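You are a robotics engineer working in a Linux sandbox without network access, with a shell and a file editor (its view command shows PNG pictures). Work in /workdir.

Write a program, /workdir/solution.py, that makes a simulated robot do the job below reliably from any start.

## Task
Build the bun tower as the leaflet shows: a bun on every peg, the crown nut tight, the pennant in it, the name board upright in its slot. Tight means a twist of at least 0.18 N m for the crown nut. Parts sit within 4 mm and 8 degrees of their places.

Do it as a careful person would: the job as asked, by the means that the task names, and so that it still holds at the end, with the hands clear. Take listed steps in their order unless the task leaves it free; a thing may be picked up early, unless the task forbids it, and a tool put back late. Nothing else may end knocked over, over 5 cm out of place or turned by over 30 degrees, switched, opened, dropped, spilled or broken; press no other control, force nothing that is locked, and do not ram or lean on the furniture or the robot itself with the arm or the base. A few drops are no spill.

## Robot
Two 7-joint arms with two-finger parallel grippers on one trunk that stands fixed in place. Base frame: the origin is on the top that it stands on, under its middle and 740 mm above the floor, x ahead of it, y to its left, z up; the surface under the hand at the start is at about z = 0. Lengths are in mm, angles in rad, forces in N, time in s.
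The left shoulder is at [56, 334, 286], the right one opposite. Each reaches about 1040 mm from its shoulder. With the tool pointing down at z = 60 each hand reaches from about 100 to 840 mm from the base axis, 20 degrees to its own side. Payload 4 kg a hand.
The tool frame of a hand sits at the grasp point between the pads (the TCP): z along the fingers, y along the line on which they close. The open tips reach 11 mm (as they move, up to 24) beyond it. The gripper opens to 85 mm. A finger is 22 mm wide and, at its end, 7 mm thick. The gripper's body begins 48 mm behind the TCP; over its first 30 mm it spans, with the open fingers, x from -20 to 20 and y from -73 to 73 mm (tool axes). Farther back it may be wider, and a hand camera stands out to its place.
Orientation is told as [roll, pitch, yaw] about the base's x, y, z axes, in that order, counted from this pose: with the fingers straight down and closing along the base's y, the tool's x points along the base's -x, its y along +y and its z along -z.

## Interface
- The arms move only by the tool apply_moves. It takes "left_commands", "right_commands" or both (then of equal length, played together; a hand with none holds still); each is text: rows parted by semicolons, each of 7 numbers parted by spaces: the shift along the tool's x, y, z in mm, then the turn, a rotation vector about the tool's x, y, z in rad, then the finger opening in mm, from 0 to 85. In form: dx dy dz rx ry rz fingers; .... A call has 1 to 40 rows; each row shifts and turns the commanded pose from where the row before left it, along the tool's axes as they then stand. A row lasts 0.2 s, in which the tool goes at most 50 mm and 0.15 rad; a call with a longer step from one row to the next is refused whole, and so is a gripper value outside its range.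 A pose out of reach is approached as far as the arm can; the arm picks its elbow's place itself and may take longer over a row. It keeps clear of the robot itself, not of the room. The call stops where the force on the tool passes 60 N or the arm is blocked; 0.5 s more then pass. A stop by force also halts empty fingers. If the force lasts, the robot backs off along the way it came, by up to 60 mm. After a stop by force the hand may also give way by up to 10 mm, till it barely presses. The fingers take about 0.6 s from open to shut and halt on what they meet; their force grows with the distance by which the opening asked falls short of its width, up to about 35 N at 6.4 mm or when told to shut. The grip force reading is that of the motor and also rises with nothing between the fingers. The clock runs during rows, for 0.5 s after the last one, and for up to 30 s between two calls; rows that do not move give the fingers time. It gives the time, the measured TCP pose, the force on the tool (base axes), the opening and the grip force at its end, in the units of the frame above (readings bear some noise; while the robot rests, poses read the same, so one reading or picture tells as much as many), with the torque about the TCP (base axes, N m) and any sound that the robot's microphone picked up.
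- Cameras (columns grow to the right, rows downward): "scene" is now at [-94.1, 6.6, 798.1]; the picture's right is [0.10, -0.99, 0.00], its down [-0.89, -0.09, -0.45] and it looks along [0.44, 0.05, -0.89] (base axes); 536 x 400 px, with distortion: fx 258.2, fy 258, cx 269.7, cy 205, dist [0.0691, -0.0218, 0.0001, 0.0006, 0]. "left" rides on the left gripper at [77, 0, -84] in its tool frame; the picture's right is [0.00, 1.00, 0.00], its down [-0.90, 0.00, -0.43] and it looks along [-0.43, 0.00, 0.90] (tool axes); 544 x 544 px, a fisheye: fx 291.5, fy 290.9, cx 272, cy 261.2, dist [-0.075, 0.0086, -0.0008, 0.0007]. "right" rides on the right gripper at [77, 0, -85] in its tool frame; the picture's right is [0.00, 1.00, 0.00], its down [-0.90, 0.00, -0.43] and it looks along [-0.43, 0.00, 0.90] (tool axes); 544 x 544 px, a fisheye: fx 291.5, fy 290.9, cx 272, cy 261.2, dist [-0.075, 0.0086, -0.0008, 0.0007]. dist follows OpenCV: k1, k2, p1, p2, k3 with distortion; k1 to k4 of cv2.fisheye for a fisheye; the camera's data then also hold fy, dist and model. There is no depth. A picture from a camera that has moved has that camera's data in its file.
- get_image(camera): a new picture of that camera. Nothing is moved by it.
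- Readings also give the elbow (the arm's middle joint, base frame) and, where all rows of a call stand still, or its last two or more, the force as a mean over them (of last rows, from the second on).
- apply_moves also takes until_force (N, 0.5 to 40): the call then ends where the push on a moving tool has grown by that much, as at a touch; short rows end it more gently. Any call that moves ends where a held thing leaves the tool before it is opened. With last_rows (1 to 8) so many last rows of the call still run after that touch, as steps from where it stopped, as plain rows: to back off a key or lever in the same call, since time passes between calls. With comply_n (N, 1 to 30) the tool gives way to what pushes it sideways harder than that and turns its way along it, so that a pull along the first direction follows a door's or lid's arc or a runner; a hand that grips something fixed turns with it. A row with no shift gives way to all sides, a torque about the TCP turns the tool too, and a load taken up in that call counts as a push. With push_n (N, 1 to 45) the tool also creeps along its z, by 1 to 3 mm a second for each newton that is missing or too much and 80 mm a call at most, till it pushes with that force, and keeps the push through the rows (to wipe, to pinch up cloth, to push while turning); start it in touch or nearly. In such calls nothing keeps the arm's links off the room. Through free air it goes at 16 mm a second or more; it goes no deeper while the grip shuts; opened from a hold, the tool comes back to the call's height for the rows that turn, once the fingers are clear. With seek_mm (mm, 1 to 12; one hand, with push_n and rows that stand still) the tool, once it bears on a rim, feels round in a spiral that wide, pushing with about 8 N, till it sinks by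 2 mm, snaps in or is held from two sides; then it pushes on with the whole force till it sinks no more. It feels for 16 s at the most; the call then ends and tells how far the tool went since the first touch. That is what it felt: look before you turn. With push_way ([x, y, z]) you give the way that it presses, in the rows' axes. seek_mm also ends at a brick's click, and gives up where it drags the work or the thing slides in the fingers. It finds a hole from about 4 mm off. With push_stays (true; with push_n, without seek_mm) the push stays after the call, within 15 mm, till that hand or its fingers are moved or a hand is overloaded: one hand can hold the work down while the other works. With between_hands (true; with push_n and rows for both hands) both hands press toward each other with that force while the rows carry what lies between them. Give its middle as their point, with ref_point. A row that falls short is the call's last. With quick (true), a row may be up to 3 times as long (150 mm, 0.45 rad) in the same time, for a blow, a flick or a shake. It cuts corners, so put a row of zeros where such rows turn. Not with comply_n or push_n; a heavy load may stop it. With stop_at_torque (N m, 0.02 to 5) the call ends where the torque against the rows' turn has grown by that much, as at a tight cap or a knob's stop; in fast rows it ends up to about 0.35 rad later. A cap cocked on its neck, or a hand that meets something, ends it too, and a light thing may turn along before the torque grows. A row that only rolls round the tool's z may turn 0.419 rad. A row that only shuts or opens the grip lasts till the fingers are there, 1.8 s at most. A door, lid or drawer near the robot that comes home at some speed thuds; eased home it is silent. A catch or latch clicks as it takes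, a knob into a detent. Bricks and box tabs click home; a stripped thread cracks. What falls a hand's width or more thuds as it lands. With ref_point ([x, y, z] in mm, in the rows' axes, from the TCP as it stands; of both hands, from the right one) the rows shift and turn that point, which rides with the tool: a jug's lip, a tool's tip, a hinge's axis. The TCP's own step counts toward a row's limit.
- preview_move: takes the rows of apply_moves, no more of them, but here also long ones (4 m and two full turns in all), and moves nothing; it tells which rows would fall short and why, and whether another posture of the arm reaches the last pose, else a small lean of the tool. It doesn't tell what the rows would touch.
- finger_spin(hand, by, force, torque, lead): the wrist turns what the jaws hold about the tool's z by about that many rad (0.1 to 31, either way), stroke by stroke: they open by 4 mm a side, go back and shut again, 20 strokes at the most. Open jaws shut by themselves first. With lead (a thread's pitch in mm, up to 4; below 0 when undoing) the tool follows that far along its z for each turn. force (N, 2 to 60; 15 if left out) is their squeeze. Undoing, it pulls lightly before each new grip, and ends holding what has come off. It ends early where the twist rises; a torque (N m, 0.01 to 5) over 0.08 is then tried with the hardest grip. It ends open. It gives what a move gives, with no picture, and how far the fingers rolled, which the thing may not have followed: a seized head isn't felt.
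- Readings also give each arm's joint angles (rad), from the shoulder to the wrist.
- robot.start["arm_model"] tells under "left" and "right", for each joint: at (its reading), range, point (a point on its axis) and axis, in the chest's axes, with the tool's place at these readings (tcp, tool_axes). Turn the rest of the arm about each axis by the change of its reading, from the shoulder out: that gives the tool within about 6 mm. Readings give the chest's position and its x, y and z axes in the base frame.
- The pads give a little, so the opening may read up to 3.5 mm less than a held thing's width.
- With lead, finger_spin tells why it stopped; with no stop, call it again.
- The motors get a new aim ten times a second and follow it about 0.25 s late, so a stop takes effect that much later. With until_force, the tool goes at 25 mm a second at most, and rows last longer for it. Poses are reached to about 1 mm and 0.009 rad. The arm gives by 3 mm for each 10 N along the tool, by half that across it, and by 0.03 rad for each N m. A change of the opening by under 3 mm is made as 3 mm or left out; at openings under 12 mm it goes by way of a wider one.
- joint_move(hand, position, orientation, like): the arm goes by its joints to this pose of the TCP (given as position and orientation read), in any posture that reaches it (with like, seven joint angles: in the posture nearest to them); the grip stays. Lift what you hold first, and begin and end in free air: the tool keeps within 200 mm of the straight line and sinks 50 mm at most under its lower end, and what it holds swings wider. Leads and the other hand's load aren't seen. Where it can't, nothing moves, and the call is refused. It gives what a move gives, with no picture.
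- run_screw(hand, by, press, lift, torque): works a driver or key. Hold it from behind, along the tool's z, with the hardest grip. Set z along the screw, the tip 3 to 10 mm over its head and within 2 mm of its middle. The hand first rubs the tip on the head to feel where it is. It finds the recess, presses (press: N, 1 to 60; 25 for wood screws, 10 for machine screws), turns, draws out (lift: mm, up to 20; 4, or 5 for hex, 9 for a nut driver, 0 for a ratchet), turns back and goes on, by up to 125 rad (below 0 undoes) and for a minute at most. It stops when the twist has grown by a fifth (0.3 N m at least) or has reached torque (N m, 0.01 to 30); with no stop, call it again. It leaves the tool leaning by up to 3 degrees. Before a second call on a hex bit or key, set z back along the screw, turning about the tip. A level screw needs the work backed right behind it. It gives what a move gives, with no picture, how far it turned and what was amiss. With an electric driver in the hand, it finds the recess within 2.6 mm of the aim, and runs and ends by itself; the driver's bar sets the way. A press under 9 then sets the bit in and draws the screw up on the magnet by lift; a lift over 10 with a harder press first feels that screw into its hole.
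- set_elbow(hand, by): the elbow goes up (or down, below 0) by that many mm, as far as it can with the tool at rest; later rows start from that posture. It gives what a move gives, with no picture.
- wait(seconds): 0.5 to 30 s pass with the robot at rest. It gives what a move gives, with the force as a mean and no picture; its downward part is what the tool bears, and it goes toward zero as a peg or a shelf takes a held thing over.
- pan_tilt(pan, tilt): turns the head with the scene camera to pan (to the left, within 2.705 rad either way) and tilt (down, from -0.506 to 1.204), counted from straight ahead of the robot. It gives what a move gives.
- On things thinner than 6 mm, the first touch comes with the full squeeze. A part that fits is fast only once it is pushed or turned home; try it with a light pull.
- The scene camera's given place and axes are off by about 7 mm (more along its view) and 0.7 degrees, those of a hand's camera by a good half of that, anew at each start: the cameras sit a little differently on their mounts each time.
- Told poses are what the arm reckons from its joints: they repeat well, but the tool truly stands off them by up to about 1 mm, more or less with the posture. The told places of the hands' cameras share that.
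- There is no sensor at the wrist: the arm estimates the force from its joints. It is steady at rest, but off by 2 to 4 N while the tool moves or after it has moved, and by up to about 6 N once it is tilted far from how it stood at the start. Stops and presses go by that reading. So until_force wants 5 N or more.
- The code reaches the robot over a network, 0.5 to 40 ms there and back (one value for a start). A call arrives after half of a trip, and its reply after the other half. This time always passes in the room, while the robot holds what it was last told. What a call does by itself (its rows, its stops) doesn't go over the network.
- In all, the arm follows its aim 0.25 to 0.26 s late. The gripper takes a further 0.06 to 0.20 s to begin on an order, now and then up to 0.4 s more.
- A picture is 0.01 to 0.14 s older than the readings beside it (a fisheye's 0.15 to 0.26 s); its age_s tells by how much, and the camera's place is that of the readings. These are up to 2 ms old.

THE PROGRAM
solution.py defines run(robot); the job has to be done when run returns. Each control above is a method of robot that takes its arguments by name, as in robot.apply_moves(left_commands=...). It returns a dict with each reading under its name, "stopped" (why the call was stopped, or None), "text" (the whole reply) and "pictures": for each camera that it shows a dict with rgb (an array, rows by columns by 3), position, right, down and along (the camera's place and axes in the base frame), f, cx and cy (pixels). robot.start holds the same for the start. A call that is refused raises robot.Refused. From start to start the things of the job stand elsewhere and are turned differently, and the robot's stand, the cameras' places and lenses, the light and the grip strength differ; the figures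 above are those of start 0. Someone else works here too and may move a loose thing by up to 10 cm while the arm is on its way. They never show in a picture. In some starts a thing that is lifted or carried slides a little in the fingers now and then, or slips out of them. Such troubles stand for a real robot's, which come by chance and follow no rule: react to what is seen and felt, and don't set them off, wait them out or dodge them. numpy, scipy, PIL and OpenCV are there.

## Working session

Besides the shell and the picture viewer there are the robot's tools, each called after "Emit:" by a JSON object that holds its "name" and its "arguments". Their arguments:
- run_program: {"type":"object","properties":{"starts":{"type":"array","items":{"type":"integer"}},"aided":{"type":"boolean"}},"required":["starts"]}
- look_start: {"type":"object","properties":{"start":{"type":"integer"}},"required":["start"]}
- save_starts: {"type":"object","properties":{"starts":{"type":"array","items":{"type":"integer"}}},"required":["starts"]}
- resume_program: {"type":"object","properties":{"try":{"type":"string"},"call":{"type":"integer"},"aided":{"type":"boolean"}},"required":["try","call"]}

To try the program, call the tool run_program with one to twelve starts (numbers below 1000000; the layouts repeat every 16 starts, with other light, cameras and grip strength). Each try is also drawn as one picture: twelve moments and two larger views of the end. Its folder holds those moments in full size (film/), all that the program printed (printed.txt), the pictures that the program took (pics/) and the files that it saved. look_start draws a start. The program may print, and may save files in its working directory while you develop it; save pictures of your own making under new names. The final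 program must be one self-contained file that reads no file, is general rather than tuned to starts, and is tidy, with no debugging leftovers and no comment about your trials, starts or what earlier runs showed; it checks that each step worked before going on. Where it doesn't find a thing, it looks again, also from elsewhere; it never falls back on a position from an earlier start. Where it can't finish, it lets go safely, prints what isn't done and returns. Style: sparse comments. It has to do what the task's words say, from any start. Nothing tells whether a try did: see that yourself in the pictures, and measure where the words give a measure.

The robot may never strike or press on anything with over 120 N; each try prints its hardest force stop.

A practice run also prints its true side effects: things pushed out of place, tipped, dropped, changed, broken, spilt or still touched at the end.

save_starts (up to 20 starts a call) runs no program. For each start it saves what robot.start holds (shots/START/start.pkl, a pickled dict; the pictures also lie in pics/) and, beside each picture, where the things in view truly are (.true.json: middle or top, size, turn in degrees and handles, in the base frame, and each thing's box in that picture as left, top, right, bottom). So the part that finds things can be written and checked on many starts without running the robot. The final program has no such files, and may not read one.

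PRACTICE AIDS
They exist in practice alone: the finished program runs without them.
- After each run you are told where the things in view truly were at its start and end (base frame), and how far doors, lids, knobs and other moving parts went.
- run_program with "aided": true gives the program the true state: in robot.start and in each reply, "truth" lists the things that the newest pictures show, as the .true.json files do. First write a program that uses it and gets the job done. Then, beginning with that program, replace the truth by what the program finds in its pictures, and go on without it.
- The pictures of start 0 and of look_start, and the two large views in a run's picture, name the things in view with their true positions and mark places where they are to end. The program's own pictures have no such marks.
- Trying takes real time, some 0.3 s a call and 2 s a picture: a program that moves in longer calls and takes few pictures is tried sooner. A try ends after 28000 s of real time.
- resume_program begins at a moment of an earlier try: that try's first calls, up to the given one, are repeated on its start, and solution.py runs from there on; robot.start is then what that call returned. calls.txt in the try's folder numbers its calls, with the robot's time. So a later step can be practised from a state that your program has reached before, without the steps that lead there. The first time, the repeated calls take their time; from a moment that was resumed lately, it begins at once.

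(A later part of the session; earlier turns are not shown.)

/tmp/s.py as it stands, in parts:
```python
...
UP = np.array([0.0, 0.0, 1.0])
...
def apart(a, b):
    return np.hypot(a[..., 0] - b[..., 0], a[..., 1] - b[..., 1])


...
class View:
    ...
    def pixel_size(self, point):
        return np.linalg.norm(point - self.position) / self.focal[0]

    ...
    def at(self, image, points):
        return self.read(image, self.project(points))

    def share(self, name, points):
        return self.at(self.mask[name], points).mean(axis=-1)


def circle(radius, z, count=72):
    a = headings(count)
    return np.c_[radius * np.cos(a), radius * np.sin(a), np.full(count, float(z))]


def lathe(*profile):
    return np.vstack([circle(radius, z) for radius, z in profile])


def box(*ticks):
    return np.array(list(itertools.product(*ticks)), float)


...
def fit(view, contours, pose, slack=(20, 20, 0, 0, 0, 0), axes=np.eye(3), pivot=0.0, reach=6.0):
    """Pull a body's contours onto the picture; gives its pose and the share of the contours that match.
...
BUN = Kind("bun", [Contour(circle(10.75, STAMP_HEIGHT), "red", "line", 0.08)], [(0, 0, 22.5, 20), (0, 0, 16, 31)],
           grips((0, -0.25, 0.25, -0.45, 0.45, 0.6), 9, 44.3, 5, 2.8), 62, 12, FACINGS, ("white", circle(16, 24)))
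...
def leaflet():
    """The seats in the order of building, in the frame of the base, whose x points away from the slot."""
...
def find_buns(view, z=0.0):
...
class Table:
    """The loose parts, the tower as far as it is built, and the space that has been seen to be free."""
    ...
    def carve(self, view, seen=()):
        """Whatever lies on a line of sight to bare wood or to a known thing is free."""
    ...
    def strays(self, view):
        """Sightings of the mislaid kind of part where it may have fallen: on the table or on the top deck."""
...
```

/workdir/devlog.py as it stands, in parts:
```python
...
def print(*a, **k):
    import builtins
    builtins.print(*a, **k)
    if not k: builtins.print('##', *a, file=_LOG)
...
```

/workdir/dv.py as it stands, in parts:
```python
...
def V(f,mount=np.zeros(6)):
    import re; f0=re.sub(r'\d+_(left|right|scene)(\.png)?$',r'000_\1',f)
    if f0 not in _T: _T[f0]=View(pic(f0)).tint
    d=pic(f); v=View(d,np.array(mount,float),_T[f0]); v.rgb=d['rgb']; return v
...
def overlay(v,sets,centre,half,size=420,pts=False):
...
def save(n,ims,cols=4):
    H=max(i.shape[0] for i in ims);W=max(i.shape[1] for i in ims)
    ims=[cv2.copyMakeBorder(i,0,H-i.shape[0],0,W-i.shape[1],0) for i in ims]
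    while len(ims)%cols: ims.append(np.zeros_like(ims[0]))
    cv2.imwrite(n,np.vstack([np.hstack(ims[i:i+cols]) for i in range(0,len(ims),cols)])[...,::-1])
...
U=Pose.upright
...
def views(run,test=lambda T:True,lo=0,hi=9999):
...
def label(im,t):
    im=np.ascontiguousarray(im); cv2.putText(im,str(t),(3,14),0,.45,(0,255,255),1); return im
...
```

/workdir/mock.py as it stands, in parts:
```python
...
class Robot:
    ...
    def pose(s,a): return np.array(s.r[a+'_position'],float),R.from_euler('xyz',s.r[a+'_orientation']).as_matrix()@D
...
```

View /workdir/v/b.png

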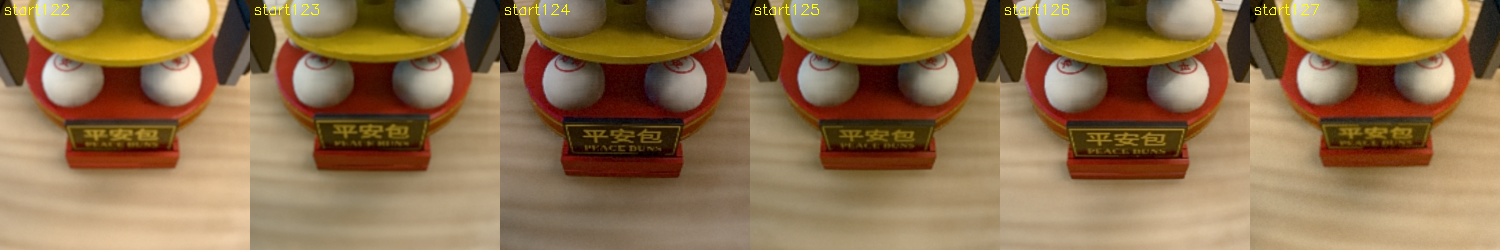

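```bash
cd /workdir; cat > t62.py <<'E'
from dv import *
ims=[]
for run,k,p in [('039_start122',280,(151,290)),('039_start122',324,(151,290)),('039_start122',436,(151,290)),('039_start127',74,(164,-404)),('039_start127',96,(315,-310)),('039_start127',292,(5,-156))]:
    v=next(views(run,lo=k,hi=k)); P=np.array([*p,0.])
    best=max((fit(v,BUN.contours,U(P+d),(4,4,0,0,0,0),reach=4) for d in box((-5,0,5),(-5,0,5),[0])),key=lambda r:r[1])
    b3=fit(v,BUN.contours,best[0],(8,8,8,0,0,0),reach=3)
    place=best[0].position
    dough, around = (v.at(v.field["white"], ring + place) for ring in (circle(15, 25), circle(34, 12)))
    print(run,k,place,round(best[1],2),b3[0].position,round(b3[1],2),'white %.2f around %.2f red %.2f'%(v.share("white", circle(17, 22) + place),np.mean(around > np.median(dough) - 0.08),v.share("red", lathe((3, 30), (7, 30), (10.7, 29)) + place)), v.pixel_size(place).round(2))
    ims.append(label(cv2.resize(v.rgb,(260,260),interpolation=3),k)); ims.append(overlay(v,[(BUN.contours[0].points,best[0])],P+UP*20,45,260))
save('v/a.png',ims[::2]+ims[1::2],6)
E
python3 t62.py
```

```text
039_start122 280 [150.4 290.7   0. ] 0.46 [149.2 291.   -1.1] 0.46 white 0.94 around 0.06 red 0.44 0.67
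039_start122 324 [151.5 290.1   0. ] 0.5 [149.5 290.6  -1.7] 0.44 white 0.93 around 0.07 red 0.40 0.69
039_start122 436 [150.4 290.7   0. ] 0.53 [149.2 291.   -0.9] 0.53 white 0.93 around 0.07 red 0.44 0.69
039_start127 74 [ 157.1 -399.7    0. ] 0.48 [ 156.3 -399.7   -0.4] 0.48 white 0.85 around 0.22 red 0.45 0.69
039_start127 96 [ 308.6 -309.2    0. ] 0.5 [ 307.8 -309.6   -0.7] 0.5 white 0.91 around 0.06 red 0.51 0.69
039_start127 292 [  -2.5 -157.3    0. ] 0.44 [  -2.5 -157.3   -0. ] 0.44 white 0.88 around 0.00 red 0.47 0.69
```

View /workdir/v/a.png

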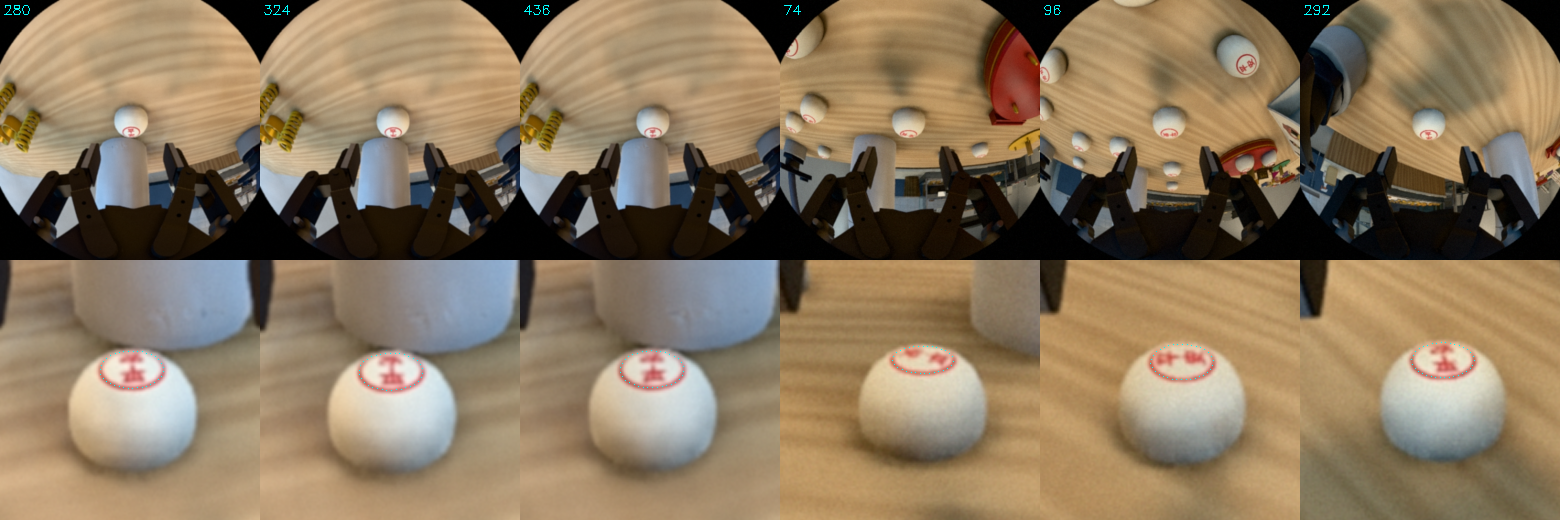

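```bash
cd /workdir; cat > t63.py <<'E'
from dv import *
ims=[]; run='039_start122'
T=Table(); T.carve(V(f'/workdir/keep/{run}/pics/000_scene.png'))
for v in views(run,lambda T:T.position[2]>200,hi=56): T.carve(v)
T.base=U((376,-87,0),np.radians(8)); T.built=list(leaflet())[:13]; T.mislaid=BUN
for v in views(run,lo=282,hi=380):
    for s in itertools.chain(find_buns(v),T.strays(v)):
        if apart(s.pose.position,np.array([151,290]))>30 and apart(s.pose.position,T.base.position)>200:
            print(v.k,bool(s.kind.part),s.pose.position,round(s.score,2),v.pixel_size(s.pose.position).round(2)); ims.append(label(overlay(v,[(s.kind.contours[0].points,s.pose)],s.pose.position,80,250),v.k))
    if v.k in (302,379): ims.append(label(cv2.resize(v.rgb,(250,250),interpolation=3),v.k))
save('v/a.png',ims[:12],6)
E
python3 t63.py
```

```text
300 False [ 470.3 -826.6    0. ] 0.67 1.69
377 False [ 470.9 -828.2    0. ] 0.75 1.7
```

View /workdir/v/a.png

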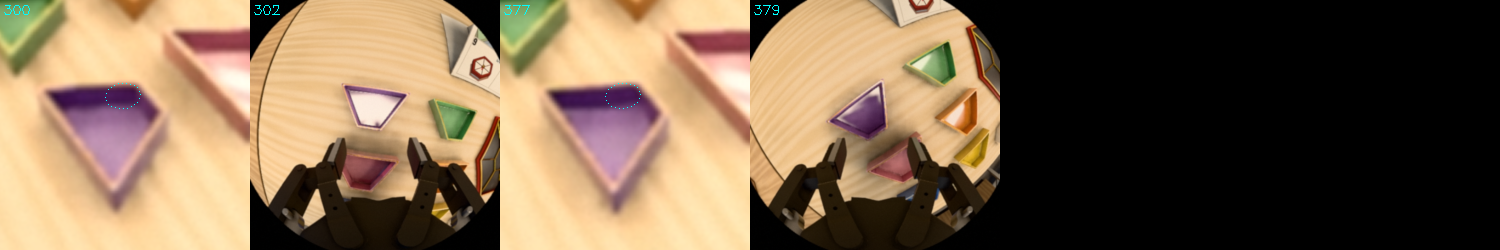

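```bash
cd /workdir; md5sum solution.py; wc -l src/*.py; cat src/p5_table.py
```

```text
d6727919f930f543f85f9055f7c70758  solution.py
   74 src/p0_head.py
  170 src/p1_vision.py
  233 src/p2_arm.py
  108 src/p3_parts.py
  233 src/p4_find.py
  240 src/p5_table.py
  167 src/p6_plan.py
  491 src/p7_job.py
 1716 total
class Thing:
    serials = itertools.count()

    def __init__(self, kind, pose):
        self.kind, self.pose, self.serial = kind, pose, next(self.serials)
        self.picture, self.coarseness, self.votes, self.best_vote, self.inspected = None, np.inf, 0.0, 0.0, False

    def could_be(self, kind, pose):
        small = (kind.part or kind).turns == FACINGS
        reach = 30 if kind is self.kind or small else 75
        return kind.name == self.kind.name and apart(pose.position, self.pose.position) < reach

    def update(self, view, kind, pose, score):
        """Take a sighting in; False if it has the thing lying another way than a better one had."""
        size = view.pixel_size(pose.position)
        vote = score / max(size, 0.8)
        if kind is not self.kind and vote < self.best_vote:
            return False
        moved = kind is not self.kind or apart(pose.position, self.pose.position) > 3 + 5 * size
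        if moved or size < max(1.2 * self.coarseness, 0.9):
            self.kind, self.pose, self.coarseness = kind, pose, size
        self.picture, self.votes, self.best_vote = view.picture, self.votes + vote, max(self.best_vote, vote)
        return True

    def shows_in(self, view):
        """Whether the thing is in a close picture, if not by the search of the whole picture, then by its outline."""
        kind = self.kind
        if self.picture is not view.picture:
            if kind.part:
                _, pose, share = fit_fallen(view, kind, self.pose)
            else:
                contours = [BOARD_EDGE] if kind is BOARD else kind.contours
                pose, share = fit(view, contours, self.pose, (4, 4, 0, 0, 0, 0.1 * (kind.turns < 3)), reach=4)
            if share > (0.64 if kind is NUT else 0.8 if kind is BOARD else 0.3 if kind.part is BUN else 0.5):
                self.update(view, kind, pose, share)
        return self.picture is view.picture


def cylinders(kind, pose):
    body = np.array(kind.body, float)
    tops = pose.carry(body[:, [0, 1, 3]])
    return np.c_[tops[:, :2], body[:, 2], tops[:, 2]]


def distance_to(points, posts):
    side = apart(points[..., None, :], posts) - posts[:, 2]
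    over = points[..., None, 2] - posts[:, 3]
    distance = np.hypot(np.maximum(side, 0), np.maximum(over, 0)) + np.minimum(np.maximum(side, over), 0)
    return distance.min(axis=-1, initial=500.0)


class Table:
    """The loose parts, the tower as far as it is built, and the space that has been seen to be free."""
    CELL = 10.0
    VOXELS = np.float32(np.mgrid[-300:850:CELL, -1250:950:CELL, CELL:300:CELL]).transpose(1, 2, 3, 0)
    AHEAD = np.array([heading(angle) for angle in np.linspace(-0.5, 0.5, 21)])

    def __init__(self):
        self.free = np.zeros(self.VOXELS.shape[:3], bool)
        self.doubts = np.zeros(self.VOXELS.shape[:3], int)
        self.bare = np.zeros(self.VOXELS.shape[:2])
        self.wall = self.room = None
        self.things, self.built, self.mislaid, self.board_in_rack = [], [], None, True
        self.base, self.heading_known, self.twists = None, True, [0.0] * len(DECKS)

    @property
    def level(self):
        return sum(seat.kind.name in TIERS for seat in self.built)

    def carve(self, view, seen=()):
        """Whatever lies on a line of sight to bare wood or to a known thing is free."""
        wood = cv2.medianBlur(np.uint8(view.mask["wood"]), 3)
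        clear = wood.copy()
        for thing, pose in seen:
            for x, y, radius, top in cylinders(thing.kind, pose):
                hull = view.project(lathe((radius + 7, 0), (radius + 7, top + 3)) + (x, y, 0))
                cv2.fillConvexPoly(clear, cv2.convexHull(np.int32(hull)), 1)
        clear = cv2.erode(clear, np.ones((5, 5), np.uint8), borderValue=0)
        lit = cv2.erode(cv2.medianBlur(np.uint8(1 - view.mask["dark"]), 7), np.ones((9, 9), np.uint8), borderValue=0)

        def seen_against(points, *masks):
            pixels = np.moveaxis(view.project(points), -1, 0)[::-1]
            below = points[..., 2] < view.position[2] - 0.4 * apart(points, view.position)
            return [below & (ndimage.map_coordinates(mask, pixels, order=0) > 0) for mask in masks]

        open_question = ~self.free
        self.free[open_question], in_sight = seen_against(self.VOXELS[open_question], clear, lit)
        self.doubts[open_question] += in_sight
        bare, in_sight = seen_against(self.VOXELS[:, :, 0], wood, lit)
        self.bare += 0.35 * (bare | in_sight) * (bare - self.bare)
        self.wall, self.room = self.far_edge(), None

    def far_edge(self):
        """Normals and distances of three lines that run closely along the far edge of the table."""
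        ahead = self.VOXELS[:, :, 0][ndimage.binary_opening(self.free[:, :, 0], iterations=2)] @ self.AHEAD.T
        distances = ahead.max(axis=0, initial=0.0)
        first = np.argmax((ahead > distances - 80).sum(axis=0)[1:-1])
        return self.AHEAD[first:first + 3], distances[first:first + 3]

    def solid(self):
        """Voxels that were in sight more than once, never proved free, and stand on others like them."""
        ground = self.VOXELS[:, :, :1]
        known = (distance_to(ground, TRUNK) < 60) | (distance_to(ground, self.tower()) < 15)
        solid = ~self.free & ~known & (self.doubts > 1)
        for z in range(1, solid.shape[2]):
            overhang = (np.ones((1, 1)), np.ones((3, 3)), None)[z % 3]
            solid[:, :, z] &= ndimage.binary_dilation(solid[:, :, z - 1], overhang)
        return solid

    def spots(self, radius):
        """Places on the table with room for a disc, and by how much each was not seen to be bare of late."""
        room, lately = (ndimage.distance_transform_edt(mask, self.CELL)[::3, ::3]
                        for mask in (self.free[:, :, 0], self.bare > 0.55))
        places = self.VOXELS[::3, ::3, 0] * (1, 1, 0)
        usable = np.minimum(room, distance_to(places, self.posts())) > radius
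        return places[usable], np.maximum(radius - lately[usable], 0)

    def take_in(self, view):
        """Update everything from the picture of an empty hand; gives the things seen, with their poses in it."""
        self.things = [thing for thing in self.things if not self.is_gone(view, thing)]
        if self.base:
            self.follow_tower(view)
        found = [sighting for sighting in sightings(view, self.board_in_rack) if not self.base or not (
            sighting.kind is BASE or self.hidden_by_tower(view, sighting.pose.position + 20 * UP))]
        seen = {}
        for kind, pose, score in itertools.chain(found, self.strays(view) if self.mislaid else ()):
            near = [thing for thing in self.things if thing.could_be(kind, pose)]
            if not near:
                near = [Thing(kind, pose)]
                self.things += near
            if near[0].update(view, kind, pose, score):
                seen[near[0]] = pose
        self.carve(view, seen.items())
        return seen.items()

    def strays(self, view):
        """Sightings of the mislaid kind of part where it may have fallen: on the table or on the top deck."""
        part, deck = self.mislaid, DECKS[self.level]
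        face = deck.seat + deck.face

        def has_room(place):
            if place[2] > 1:
                buns = [self.place_of(seat).position for seat in self.built if seat.kind is BUN and seat.deck == self.level]
                return 20 < apart(place, self.base.position) < deck.radius and all(apart(place, bun) > 32 for bun in buns)
            near = apart(self.VOXELS[:, :, 0], place) < 35
            was_bare = near.any() and self.free[near, 0].mean() > 0.4
            return (was_bare or part.turns < FACINGS) and not self.hidden_by_tower(view, place + 12 * UP)

        def plausible(place):
            stamped = part is BUN and view.share("red", lathe((4, 30), (8, 30), (12, 30)) + place) > 0.06
            return has_room(place) and not stamped

        if part is BUN:
            yield from (sighting for sighting in find_buns(view, face) if has_room(sighting.pose.position))
        for z in (0, face):
            yield from find_fallen(view, part, z, plausible)

    @staticmethod
    def is_gone(view, thing):
        *_, radius, top = thing.kind.body[0]
        probes = thing.pose.carry(circle(0.4 * radius, 0.85 * top))
        return thing.kind.turns > 2 and view.pixel_size(probes[0]) < 1.6 and view.share("wood", probes) > 0.85

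    def hidden_by_tower(self, view, point):
        return distance_to(np.linspace(point, view.position, 60), self.tower(rod=False)).min() < 0

    def candidates(self, kind):
        things = [thing for thing in self.things if thing.kind.name == kind.name]
        most = max((thing.votes for thing in things), default=0)
        if kind is not BUN:
            return sorted(things, key=lambda thing: -thing.votes)[:1]
        well_seen = [thing for thing in things if thing.votes >= min(1.2, most / 2)]
        return sorted(well_seen, key=lambda thing: apart(thing.pose.position, self.base.position))

    def forget(self, thing):
        self.things = [other for other in self.things if other is not thing]

    def deck(self, level):
        return self.base @ Pose.upright(UP * DECKS[level].seat, DECKS[level].first + self.twists[level])

    def place_of(self, seat):
        return self.base.spun(self.twists[seat.deck] if seat.kind is BUN else 0) @ seat.pose

    def tower(self, rod=True):
        if not self.base:
            return np.zeros((0, 4))
        posts = np.vstack([cylinders(BASE, self.base)] + [cylinders(s.kind, self.place_of(s)) for s in self.built])
        return posts if rod else posts[posts[:, 2] > 10]

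    def posts(self, ignore=None):
        return np.vstack([TRUNK, self.tower()] + [cylinders(t.kind, t.pose) for t in self.things if t is not ignore])

    def follow_tower(self, view, trust=0.7):
        """Measure the top deck anew, if it shows well enough, and move the whole tower with it."""
        level = self.level
        deck, before = DECKS[level], self.deck(level)
        size = view.pixel_size(before.position)
        pose, share = fit(view, deck.kind.contours, before, (6, 6, 0, 0, 0, 0), reach=5)
        if share < 0.3:
            discs = [pose for pose, _ in find_discs(view, deck, deck.seat, 0.3)]
            if not discs or apart(discs[0].position, before.position) > 130:
                return
            pose = Pose(discs[0].position, before.rotation)
        shift = pose.position - before.position
        if np.linalg.norm(shift) > 3 + 5 * size:
            self.base, self.heading_known = self.base.shifted(shift), False
        elif size < 1.15:
            turn = deck_turn(view, deck, pose, [s.peg for s in self.built if s.deck == level and s.kind is BUN])
            turn *= trust if abs(turn) < 0.06 else 1
            self.base = self.base.shifted(shift * (trust + 0.2)).spun(0 if level else turn)
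            self.twists[level] += turn if level else 0
        if not self.heading_known:
            faced, score = face_slot(view, self.base.position)
            if score > 0.55:
                self.base, self.heading_known, self.twists[level] = faced, True, 0.0

    def follow_slot(self, view):
        pose, share = fit(view, SLOT, self.base @ SLOT_PLACE, (5, 5, 0, 0, 0, 0.08), reach=6)
        if share > 0.5:
            self.base = pose @ SLOT_PLACE.inverse()
        return share > 0.5

    def clearance(self, shape, poses, ignore=None, floor=0.0):
        """How far a shape of spheres stays from everything, at each of the poses."""
        if self.room is None:
            self.room = ndimage.distance_transform_edt(~self.solid(), sampling=self.CELL)
        points = np.array([pose.carry(shape[:, :3]) for pose in poses])
        posts = self.posts(ignore)
        nearest = np.clip(posts[:, :3], points.min(axis=(0, 1)), points.max(axis=(0, 1)))
        posts = posts[(posts[:, 3] > floor + 1) & (apart(posts, nearest) < 200)]
        cells = np.moveaxis((points - self.VOXELS[0, 0, 0]) / self.CELL, -1, 0)
        unknown = ndimage.map_coordinates(self.room, cells, order=1, mode="nearest")
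        unknown = np.where(points[..., 2] < 300, unknown, np.inf)
        return (np.minimum.reduce([distance_to(points, posts), unknown, self.to_wall(points)]) - shape[:, 3]).min(axis=1)

    def to_wall(self, points):
        normals, distances = self.wall
        return (distances - points @ normals.T).min(axis=-1) + 5
```

```bash
cd /workdir; cat src/p7_job.py
```

```text
class Load:
    """A part in a hand; `hold` is its pose in the tool's frame."""

    def __init__(self, arm, thing):
        self.arm, self.width, self.refusals = arm, arm.gap, 0
        self.kind, self.taken_as, self.origin = thing.kind.part or thing.kind, thing.kind, thing.pose
        view = arm.picture()
        middle = arm.pose.inverse().carry(thing.pose.carry(UP * thing.kind.grips[0].height))
        centred = thing.pose.shifted(-arm.pose.rotation[:, 1] * middle[1])
        turn = 0.05 * (self.kind.turns < 3)
        pose, _ = fit(view, thing.kind.contours, centred, (2, 2, 0, 0, 0, turn), reach=2.5)
        self.hold = arm.pose.inverse() @ pose @ thing.kind.lie
        self.bias = self.measure(view)[0].inverse() @ self.hold

    def measure(self, view):
        """The part's pose in the tool's frame; it is taken to have tipped only where a mere slide fits worse."""
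        tool, pivot = self.arm.pose, self.kind.grips[0].height
        slid, tipped = (fit(view, self.kind.contours, tool @ self.hold, (0, 0.7, 5, 0.2 * tip, tip, 0.2 * tip),
                            tool.rotation, pivot, reach=4) for tip in (0, 0.15))
        pose, share = tipped if tipped[1] > slid[1] + 0.1 else slid
        return tool.inverse() @ pose, share

    def follow(self, view):
        """Take up any slide in the fingers; False if the part no longer sits where it can be seated."""
        seen, share = self.measure(view)
        change = self.hold.inverse() @ seen @ self.bias
        note("in hand", change.position, rotation_vector(change.rotation) * 1000, round(share, 2))
        if share > 0.4 and (np.linalg.norm(change.position) > 1.0 or change.tilt > 0.03):
            self.hold = seen @ self.bias
        if self.kind.name in TIERS:
            turn = peg_turn(view, TIERS[self.kind.name], self.arm.pose @ self.hold, 0.25)
            note("tier turn", turn and round(np.degrees(turn), 1))
            self.hold = self.hold.spun(turn or 0.0)
        return share > 0.4

    def tool_for(self, place, turn=0.0):
        return place.spun(turn) @ self.hold.inverse()

    def resting(self):
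        """The kind as which the part is set down, and its hold as such: upright where it will stand, else as it lay."""
        hold, tilt = stance(self.kind, self.hold)
        if self.taken_as.part and tilt < 1.12 * most_tilt(self.kind):
            return self.kind, hold
        return self.taken_as, self.hold @ self.taken_as.lie.inverse()

    def shape(self):
        part = part_shape(self.kind)
        return np.vstack([hand_shape(self.width), np.c_[self.hold.carry(part[:, :3]), part[:, 3]]])


class Builder:
    # (azimuth, distance from the shoulder, turn of the hand), mirrored for the left arm
    STATIONS = {"left": [(0.65, 430, -2.3), (0.15, 500, 0), (-0.2, 380, 2.2)],
                "right": [(0.9, 420, 2.2), (0.55, 520, 0.3), (0, 380, -2), (-0.55, 500, 0), (-1.2, 450, 0)]}
    MORE_STATIONS = [(azimuth, radius, turn) for radius, turn in ((560, 1.6), (300, 0), (560, -1.6), (400, 2.6))
                     for azimuth in (-1.5, -1.0, -0.5, 0, 0.5, 1.0, 1.4)]

    def __init__(self, robot):
        self.robot = robot
        self.arms = [Arm(robot, "left"), Arm(robot, "right")]
        self.table = Table()
        self.planner = Planner(self.table, self.arms)
        self.load = self.seat = None
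        self.parked, self.screwed, self.knocks = set(), 0.0, 0

    def build(self):
        self.survey()
        for self.seat in leaflet():
            self.table.mislaid = None
            self.persist(self.fill, 24, f"the {self.seat.kind.name} could not be seated")
            if self.seat.kind is NUT:
                self.persist(self.tighten, 4, "the crown nut could not be tightened")

    def persist(self, step, tries, failure):
        for _ in range(tries):
            try:
                if step(self.seat):
                    return
            except Setback as setback:
                print(f"{self.seat.kind.name}: {setback}")
        raise Unfinished(failure)

    def fill(self, seat):
        """One more step toward having a part on its seat; True once it is there."""
        if not self.table.heading_known:
            free = [arm for arm in self.arms if not self.load or arm is not self.load.arm]
            for _ in self.inspect((self.table.base @ SLOT_PLACE).position, 220, free):
                if self.table.heading_known:
                    break
        if not self.load:
            self.fetch(seat)
        else:
            self.load.arm.move(rest=3)
            if not self.holds():
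                return self.recover(seat)
        return self.install(seat)

    # Moving and looking

    def travel(self, arm, goal):
        for other in self.arms:
            if other is not arm and other not in self.parked:
                self.park(other)
        self.parked.discard(arm)
        self.go(arm, goal)

    def go(self, arm, goal):
        arm.raise_elbow()
        if arm.is_wound():
            azimuth, _, turn = np.multiply(arm.polar(arm.aim), arm.inward)
            azimuth = np.clip(azimuth, -1.2, -1.2 if arm.is_flipped() else 0.8)
            with contextlib.suppress(Setback):
                self.follow_route(arm, arm.station(azimuth, 312, np.copysign(1.5, turn), 360))
            if arm.pose.position[2] > 330 and self.table.to_wall(arm.pose.position) > 120 + 110 * arm.is_flipped():
                arm.unwind(azimuth)
        self.follow_route(arm, goal)

    def follow_route(self, arm, goal):
        loaded = self.load and self.load.arm is arm
        shape = self.load.shape() if loaded else hand_shape(arm.opening)
        start, (route, clear) = arm.aim, self.planner.route(arm, shape, goal, loaded and not self.load.taken_as.part)
        note("clear" if clear else "CREEP")
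        if arm.sweep(route, **({} if clear else {"until_force": 12})):
            return
        self.knocks += arm.has_struck()
        if not self.load or self.holds():
            self.planner.failures.append((arm, goal))
            arm.retrace([start, *route])
        if self.knocks > 2:
            raise Unfinished("the hands keep meeting something that they do not see")
        if self.load:
            self.load.refusals += 0.5
        raise Setback(f"the {arm.name} arm stopped on its way")

    def park(self, arm):
        poses = [arm.station(azimuth, radius, 1.0, 350) for radius in (520, 380) for azimuth in (-1.4, -1.7)]
        try:
            self.go(arm, next((pose for pose in poses if self.is_open(pose)), poses[-1]))
        except Setback:
            if arm.polar(arm.pose)[0] * arm.inward > -0.6:
                raise
        self.parked.add(arm)

    def is_open(self, pose):
        return self.table.clearance(hand_shape(85), [pose])[0] > 15

    def study(self, arm, view):
        arm.calibrate(view, self.table.take_in(view))
        return view

    def look(self, arm):
        return self.study(arm, arm.picture())

    def visit(self, arm, pose):
        """Look from a pose; None if it cannot be reached."""
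        try:
            arm.opening = 85.0
            self.travel(arm, pose)
        except Setback:
            return None
        return self.look(arm)

    def inspect(self, place, distance, arms=None):
        """Look at a place from three sides in turn."""
        for side in (0.0, 2.1, -2.1):
            nearest = min(arms or self.arms, key=lambda arm: apart(arm.shoulder, place))
            found = self.planner.viewpoint(arms or self.arms, place, distance, bearing(place - nearest.shoulder) + side)
            view = found and self.visit(*found)
            if view:
                yield view

    def survey(self):
        pictures = self.robot.start["pictures"]
        scene = View(pictures["scene"])
        self.table.carve(scene)
        taken = [(arm, pictures[arm.name]) for arm in self.arms]
        for arm, picture in taken:
            self.study(arm, View(picture))
            arm.move(arm.aim.raised(max(340 - arm.aim.position[2], 0)))
        for arm in self.arms:
            for station in self.STATIONS[arm.name]:
                pose = arm.station(*station, 335)
                view = self.is_open(pose) and self.visit(arm, pose)
                taken += [(arm, view.picture)] if view else []
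            buns = [thing.pose.position for thing in self.table.things if thing.kind is BUN]
            if buns:
                handy = arm.shoulder + 430 * heading(0.5 * arm.inward)
                views = self.inspect(min(buns, key=lambda place: apart(place, handy)), 150, [arm])
                taken += [(arm, view.picture) for view in views]

        # Start afresh, now that it is known how the cameras sit.
        self.table = self.planner.table = Table()
        self.table.carve(scene)
        mounts = {arm: arm.mount for arm in self.arms}
        for arm in self.arms:
            arm.marks.clear()
        for arm, picture in taken:
            self.study(arm, View(picture, mounts[arm], arm.tint))
        base = self.search(BASE)[0]
        self.table.things.remove(base)
        self.table.base = base.pose
        for over_leaflet in base.pose.carry(box([70], (-200, 200), [0])):
            found = self.planner.viewpoint(self.arms, over_leaflet, 350, base.pose.yaw)
            if found:
                self.visit(*found)

    def trace(self, kind, *places):
        """Look at the places in turn till one more part of a kind is known, however it lies."""
        self.table.mislaid = kind
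        known = set(self.table.things)
        for place in places:
            for _ in self.inspect(place * (1, 1, 0), 220):
                pass
            if any(thing.kind.name == kind.name and thing.votes > 0.9 for thing in set(self.table.things) - known):
                return

    def search(self, kind):
        """The loose things of a kind; if none is known, look all over the table."""
        stations = itertools.product(reversed(self.arms), self.MORE_STATIONS)
        while not self.table.candidates(kind):
            self.table.mislaid = self.table.base and kind
            arm, station = next(stations, (None, None))
            if not arm:
                raise Unfinished(f"no {kind.name} is to be found")
            pose = arm.station(*station, 290)
            if self.is_open(pose):
                self.visit(arm, pose)
        return self.table.candidates(kind)

    # Taking a part

    def choose(self, seat):
        picks = []
        for thing in self.search(seat.kind)[:5]:
            pick = self.planner.pick(thing, seat)
            if pick and (pick.effort < 4 or thing.pose.position[2] > 20):
                return pick
            picks += [pick] if pick else []
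        return min(picks, key=lambda pick: pick.effort, default=None)

    def fetch(self, seat):
        pick = self.choose(seat)
        thing = pick.thing if pick else self.search(seat.kind)[0]
        if not pick or pick.effort > RELAY and not thing.inspected:
            # What seems to be in the way may only be space that has not been seen yet.
            thing.inspected = True
            for place in (thing.pose.position, self.table.base.position):
                for _ in self.inspect(place, 340):
                    pass
            pick = self.choose(seat)
        if not pick:
            self.table.forget(thing)
            self.trace(seat.kind, thing.pose.position)
            raise Setback("no way to take it was seen")
        self.take(pick, seat)

    def take(self, pick, seat):
        _, thing, arm, grip, facing = pick
        kind = thing.kind
        note("take", kind.name, thing.pose.position, arm.name, grip.lean, round(wrap(facing), 2), round(pick.effort, 1), "FALLEN %d" % np.degrees((thing.pose @ kind.lie).tilt) if kind.part else "")
        arm.opening = kind.opening
        planned = grasp(thing.pose, grip, facing)
        self.travel(arm, backed(planned, HOVER))
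        if not thing.shows_in(self.look(arm)):
            self.table.forget(thing)
            if seat.kind is not BUN and not any(t.votes > 0.7 for t in self.table.candidates(seat.kind)):
                self.planner.failures.append((arm, planned))
                self.trace(seat.kind, thing.pose.position)
            raise Setback("it is not where it was")
        goal = grasp(thing.pose, grip, facing + wrap(thing.pose.yaw - facing, np.pi) * (kind.sides == 2))
        moved = thing.kind is not kind or np.linalg.norm(goal.position - planned.position) > 12
        if moved or self.planner.picking(arm, thing, goal) == np.inf:
            raise Setback("it has to be taken another way")
        reached = arm.move(backed(goal, HOVER - 10), goal, step=5, until_force=9)
        reached = reached or np.linalg.norm(arm.pose.position - goal.position) < 2.5
        if reached:
            arm.fingers(0)
        tapered = kind.part and kind.part.turns == FACINGS
        if not reached or abs(arm.gap - grip.width) > (9.5 if tapered else 3):
            arm.fingers(kind.opening)
            arm.move(backed(arm.pose, HOVER), rest=2)
            self.planner.failures.append((arm, goal))
            self.look(arm)
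            raise Setback("the fingers did not close on it")
        self.table.forget(thing)
        self.table.board_in_rack &= kind is not BOARD
        self.load = Load(arm, thing)
        if not arm.move(arm.aim.raised(5), arm.aim.raised(20), arm.aim.raised(LIFT), step=15) or not self.holds():
            raise Setback("it did not come up")

    def holds(self):
        return self.load.arm.gap > 0.62 * self.load.width

    def recover(self, seat):
        """Find a part that has left the fingers; True if it dropped onto its seat."""
        arm, origin, place = self.load.arm, self.load.origin.position, self.table.place_of(seat)
        here = arm.pose.position
        print(f"{seat.kind.name}: it fell from the fingers")
        self.load = None
        arm.fingers(seat.kind.opening)
        if apart(here, place.position) < 40:
            self.table.built.append(seat)
            if any(sits_at(view, seat.kind, self.table.place_of(seat)) for view in self.inspect(place.position, 190)):
                self.table.things = [t for t in self.table.things if apart(t.pose.position, place.position) > 15]
                return True
            self.table.built.pop()
        self.trace(seat.kind, here, (here + origin) / 2, place.position, origin)
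        return False

    # Seating a part

    def install(self, seat):
        load, arm, kind = self.load, self.load.arm, seat.kind
        turn = self.planner.turn_to_seat(load, seat)
        if turn is None or load.refusals > 1:
            return self.set_aside(seat)
        hover = load.tool_for(self.table.place_of(seat), turn).raised(kind.entry + LOOK_UNDER)
        note("install", kind.name, seat.peg, self.table.place_of(seat).position)
        self.travel(arm, hover)
        view = arm.picture()
        if not load.follow(view):
            load.refusals = 2
            raise Setback("it has shifted in the fingers")
        if kind is not BOARD or not self.table.follow_slot(view):
            self.table.follow_tower(view, 0.35)
        goal = load.tool_for(self.table.place_of(seat), turn)
        note("tower", True, self.table.base.position, np.degrees([self.table.base.yaw, *self.table.twists[1:]]), goal.position - hover.position)
        if apart(goal.position, hover.position) > (12 if self.table.heading_known else 4):
            raise Setback("its seat is not where it was")
        if not (self.find_slot(goal) if kind is BOARD else self.insert(goal)):
            load.refusals += 1
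            arm.move(arm.aim.raised(hover.position[2] - arm.aim.position[2]), step=15)
            raise Setback("it did not go in")
        if kind is BUN and seat.deck and self.table.heading_known:
            self.square_tier(seat)
        self.let_go()
        return self.confirm(arm, seat)

    def lower(self, arm, goal, entry, aside=(0, 0)):
        """Straight down till the part bears, slowly where it enters and where it lands; gives the height left."""
        heights, height = [], arm.aim.position[2] - goal.position[2]
        while height > -3:
            height -= 5 if 12 < height < entry - 6 or height > entry + 10 else 2
            heights.append(height)
        if heights:
            place = arm.aim.position[:2] + aside
            arm.move(*(Pose(np.r_[place, goal.position[2] + z], arm.aim.rotation) for z in heights), until_force=6)
        return arm.pose.position[2] - goal.position[2]

    def aim_above(self, goal, height):
        """Bring the held part over its seat, making up for what the arm falls short by."""
        arm, hold, above = self.load.arm, self.load.hold, goal.raised(height + 2)
        arm.move(above, step=12, rest=1)
        miss = (arm.pose @ hold).position - (above @ hold).position
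        twist = rotation_vector(arm.pose.rotation @ above.rotation.T) * UP
        arm.move(Pose(arm.aim.position - 0.8 * miss * (1, 1, 0) - 2 * UP, turned(-0.6 * twist) @ above.rotation))

    def press_home(self, goal):
        """Lower again and again, giving way sideways, while the part still sinks; gives the height left."""
        arm, left = self.load.arm, np.inf
        at_rest = arm.force
        while True:
            aside = np.clip(0.35 * (arm.force - at_rest)[:2], -1.2, 1.2)
            before, left = left, self.lower(arm, goal, self.load.kind.entry, aside)
            note("left", round(left, 1))
            if not self.holds():
                raise Setback("it left the fingers")
            if left < 0.8 or before - left < 0.5:
                return left

    def insert(self, goal):
        arm, kind = self.load.arm, self.load.kind
        self.aim_above(goal, kind.entry + 6)
        if self.press_home(goal) < (0.8 if kind is NUT else 3.5):
            return True
        arm.move(rest=2, push_n=6, seek_mm=4, push_way=(-UP @ arm.aim.rotation).round(4).tolist())
        return self.press_home(goal) < (1.3 if kind is NUT else 4.5)

    def find_slot(self, goal):
        """Try the board at small steps round the slot; feeling for it would tip the board in the fingers."""
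        arm = self.load.arm
        steps = np.vstack([box(np.arange(-3, 4) * 1.2, [0], [0]), box((-1.8, -0.6, 0.6, 1.8), (-1.3, 1.3), [0])])
        for step in sorted(steps, key=np.linalg.norm):
            self.aim_above(goal.shifted(self.table.base.rotation @ step), BOARD.entry + 4)
            left = self.press_home(goal)
            if abs(left) < 4.5:
                return True
            arm.move(arm.aim.raised(BOARD.entry + 6 - left), step=8)
        return False

    def square_tier(self, seat):
        """A tier turns freely on the rod: take it by the bun just set to where the leaflet has it."""
        arm, ideal = self.load.arm, self.table.base @ seat.pose
        along = unit(np.cross(UP, ideal.position - self.table.base.position))
        shift = along @ (ideal.position - (arm.pose @ self.load.hold).position)
        note("square", round(shift, 1))
        if abs(shift) > 0.8:
            arm.move(arm.aim.shifted(along * (shift + 0.5 * np.sign(shift))).raised(1), step=2, rest=1)
            self.table.twists[seat.deck] = 0.0

    def let_go(self):
        arm, opening = self.load.arm, self.load.kind.opening
        self.load = None
        arm.fingers(opening)
        self.withdraw(arm)

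    @staticmethod
    def withdraw(arm):
        arm.move(backed(arm.aim, 10), backed(arm.aim, HOVER), step=20, rest=2)

    def put_down(self, seat):
        """Set the held part on the table, or the pennant back into its rack; gives the place."""
        arm, (kind, hold) = self.load.arm, self.load.resting()
        goal = self.load.tool_for(self.load.origin) if kind is PENNANT else self.planner.spare_place(arm, kind, hold, seat)
        if goal is None:
            goal = self.load.tool_for(self.load.origin @ self.load.taken_as.lie)
        note("down", (goal @ hold).position, "lying" if kind.part else "")
        self.travel(arm, goal.raised(35))
        self.lower(arm, goal, 0)
        self.let_go()
        return (goal @ hold).position

    def set_aside(self, seat):
        arm, known = self.load.arm, set(self.table.things)
        tumbled = self.load.taken_as.part
        place = self.put_down(seat)
        if not tumbled:
            self.look(arm)
        if not any(thing.kind is seat.kind for thing in set(self.table.things) - known):
            self.trace(seat.kind, place)
        return False

    def confirm(self, arm, seat):
        colour, patch = seat.kind.patch
        self.table.built.append(seat)
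        place = self.table.place_of(seat).position
        for view in itertools.chain([self.look(arm)], self.inspect(place, 190)):
            note("confirm", round(float(view.share(colour, self.table.place_of(seat).carry(patch))), 2), sits_at(view, seat.kind, self.table.place_of(seat)))
            if view.share(colour, self.table.place_of(seat).carry(patch)) > 0.3:
                return True
        self.table.built.pop()
        self.trace(seat.kind, place)
        raise Setback("it is not on its seat")

    def tighten(self, seat):
        """Spin the nut down its thread; True once it bears the full twist, and not from a jam on the way."""
        place = self.table.place_of(seat)
        tools = [grasp(place, NUT.grips[0], facing) for facing in headings(FACINGS)]
        arm, tool = min(itertools.product(self.arms, tools),
                        key=lambda way: self.planner.seating(way[0], seat, way[1]) + (way[0] in self.parked))
        arm.opening = NUT.opening
        self.travel(arm, tool.raised(HOVER))
        self.look(arm)
        tool = tool.shifted(self.table.place_of(seat).position - place.position)
        tight = False
        if arm.move(tool.raised(HOVER - 10), tool.raised(-self.screwed), step=5, until_force=9):
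            for _ in range(5):
                arm.move(Pose(tool.position - UP * self.screwed, tool_axes(arm.pose.yaw)), step=3, rest=1)
                sunk, tight = arm.spin(12.6)
                self.screwed = min(self.screwed + sunk, THREAD)
                note("spin", arm.pose.position, arm.reply["stopped"], arm.reply.get("fingers rolled"))
                if tight or sunk < 0.2:
                    break
            if tight and self.screwed < THREAD / 2:
                self.screwed, tight = max(self.screwed + arm.spin(-6.3)[0], 0), False
        arm.fingers(NUT.opening)
        self.withdraw(arm)
        if not tight:
            self.planner.failures.append((arm, tool))
        return tight

    def finish(self):
        troubles = Setback, Unfinished, self.robot.Refused
        for _ in range(3):
            with contextlib.suppress(*troubles):
                if self.load:
                    self.put_down(self.seat)
        for arm in self.arms:
            with contextlib.suppress(*troubles):
                self.park(arm)


def run(robot):
    builder = Builder(robot)
    try:
        builder.build()
        print("The bun tower is built.")
    except (Unfinished, robot.Refused) as reason:
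        missing = Counter(seat.kind.name for seat in list(leaflet())[len(builder.table.built):])
        print(f"Not done: {reason}. Not on the tower: " + ", ".join(f"{n} x {name}" for name, n in missing.items()))
    builder.finish()
```

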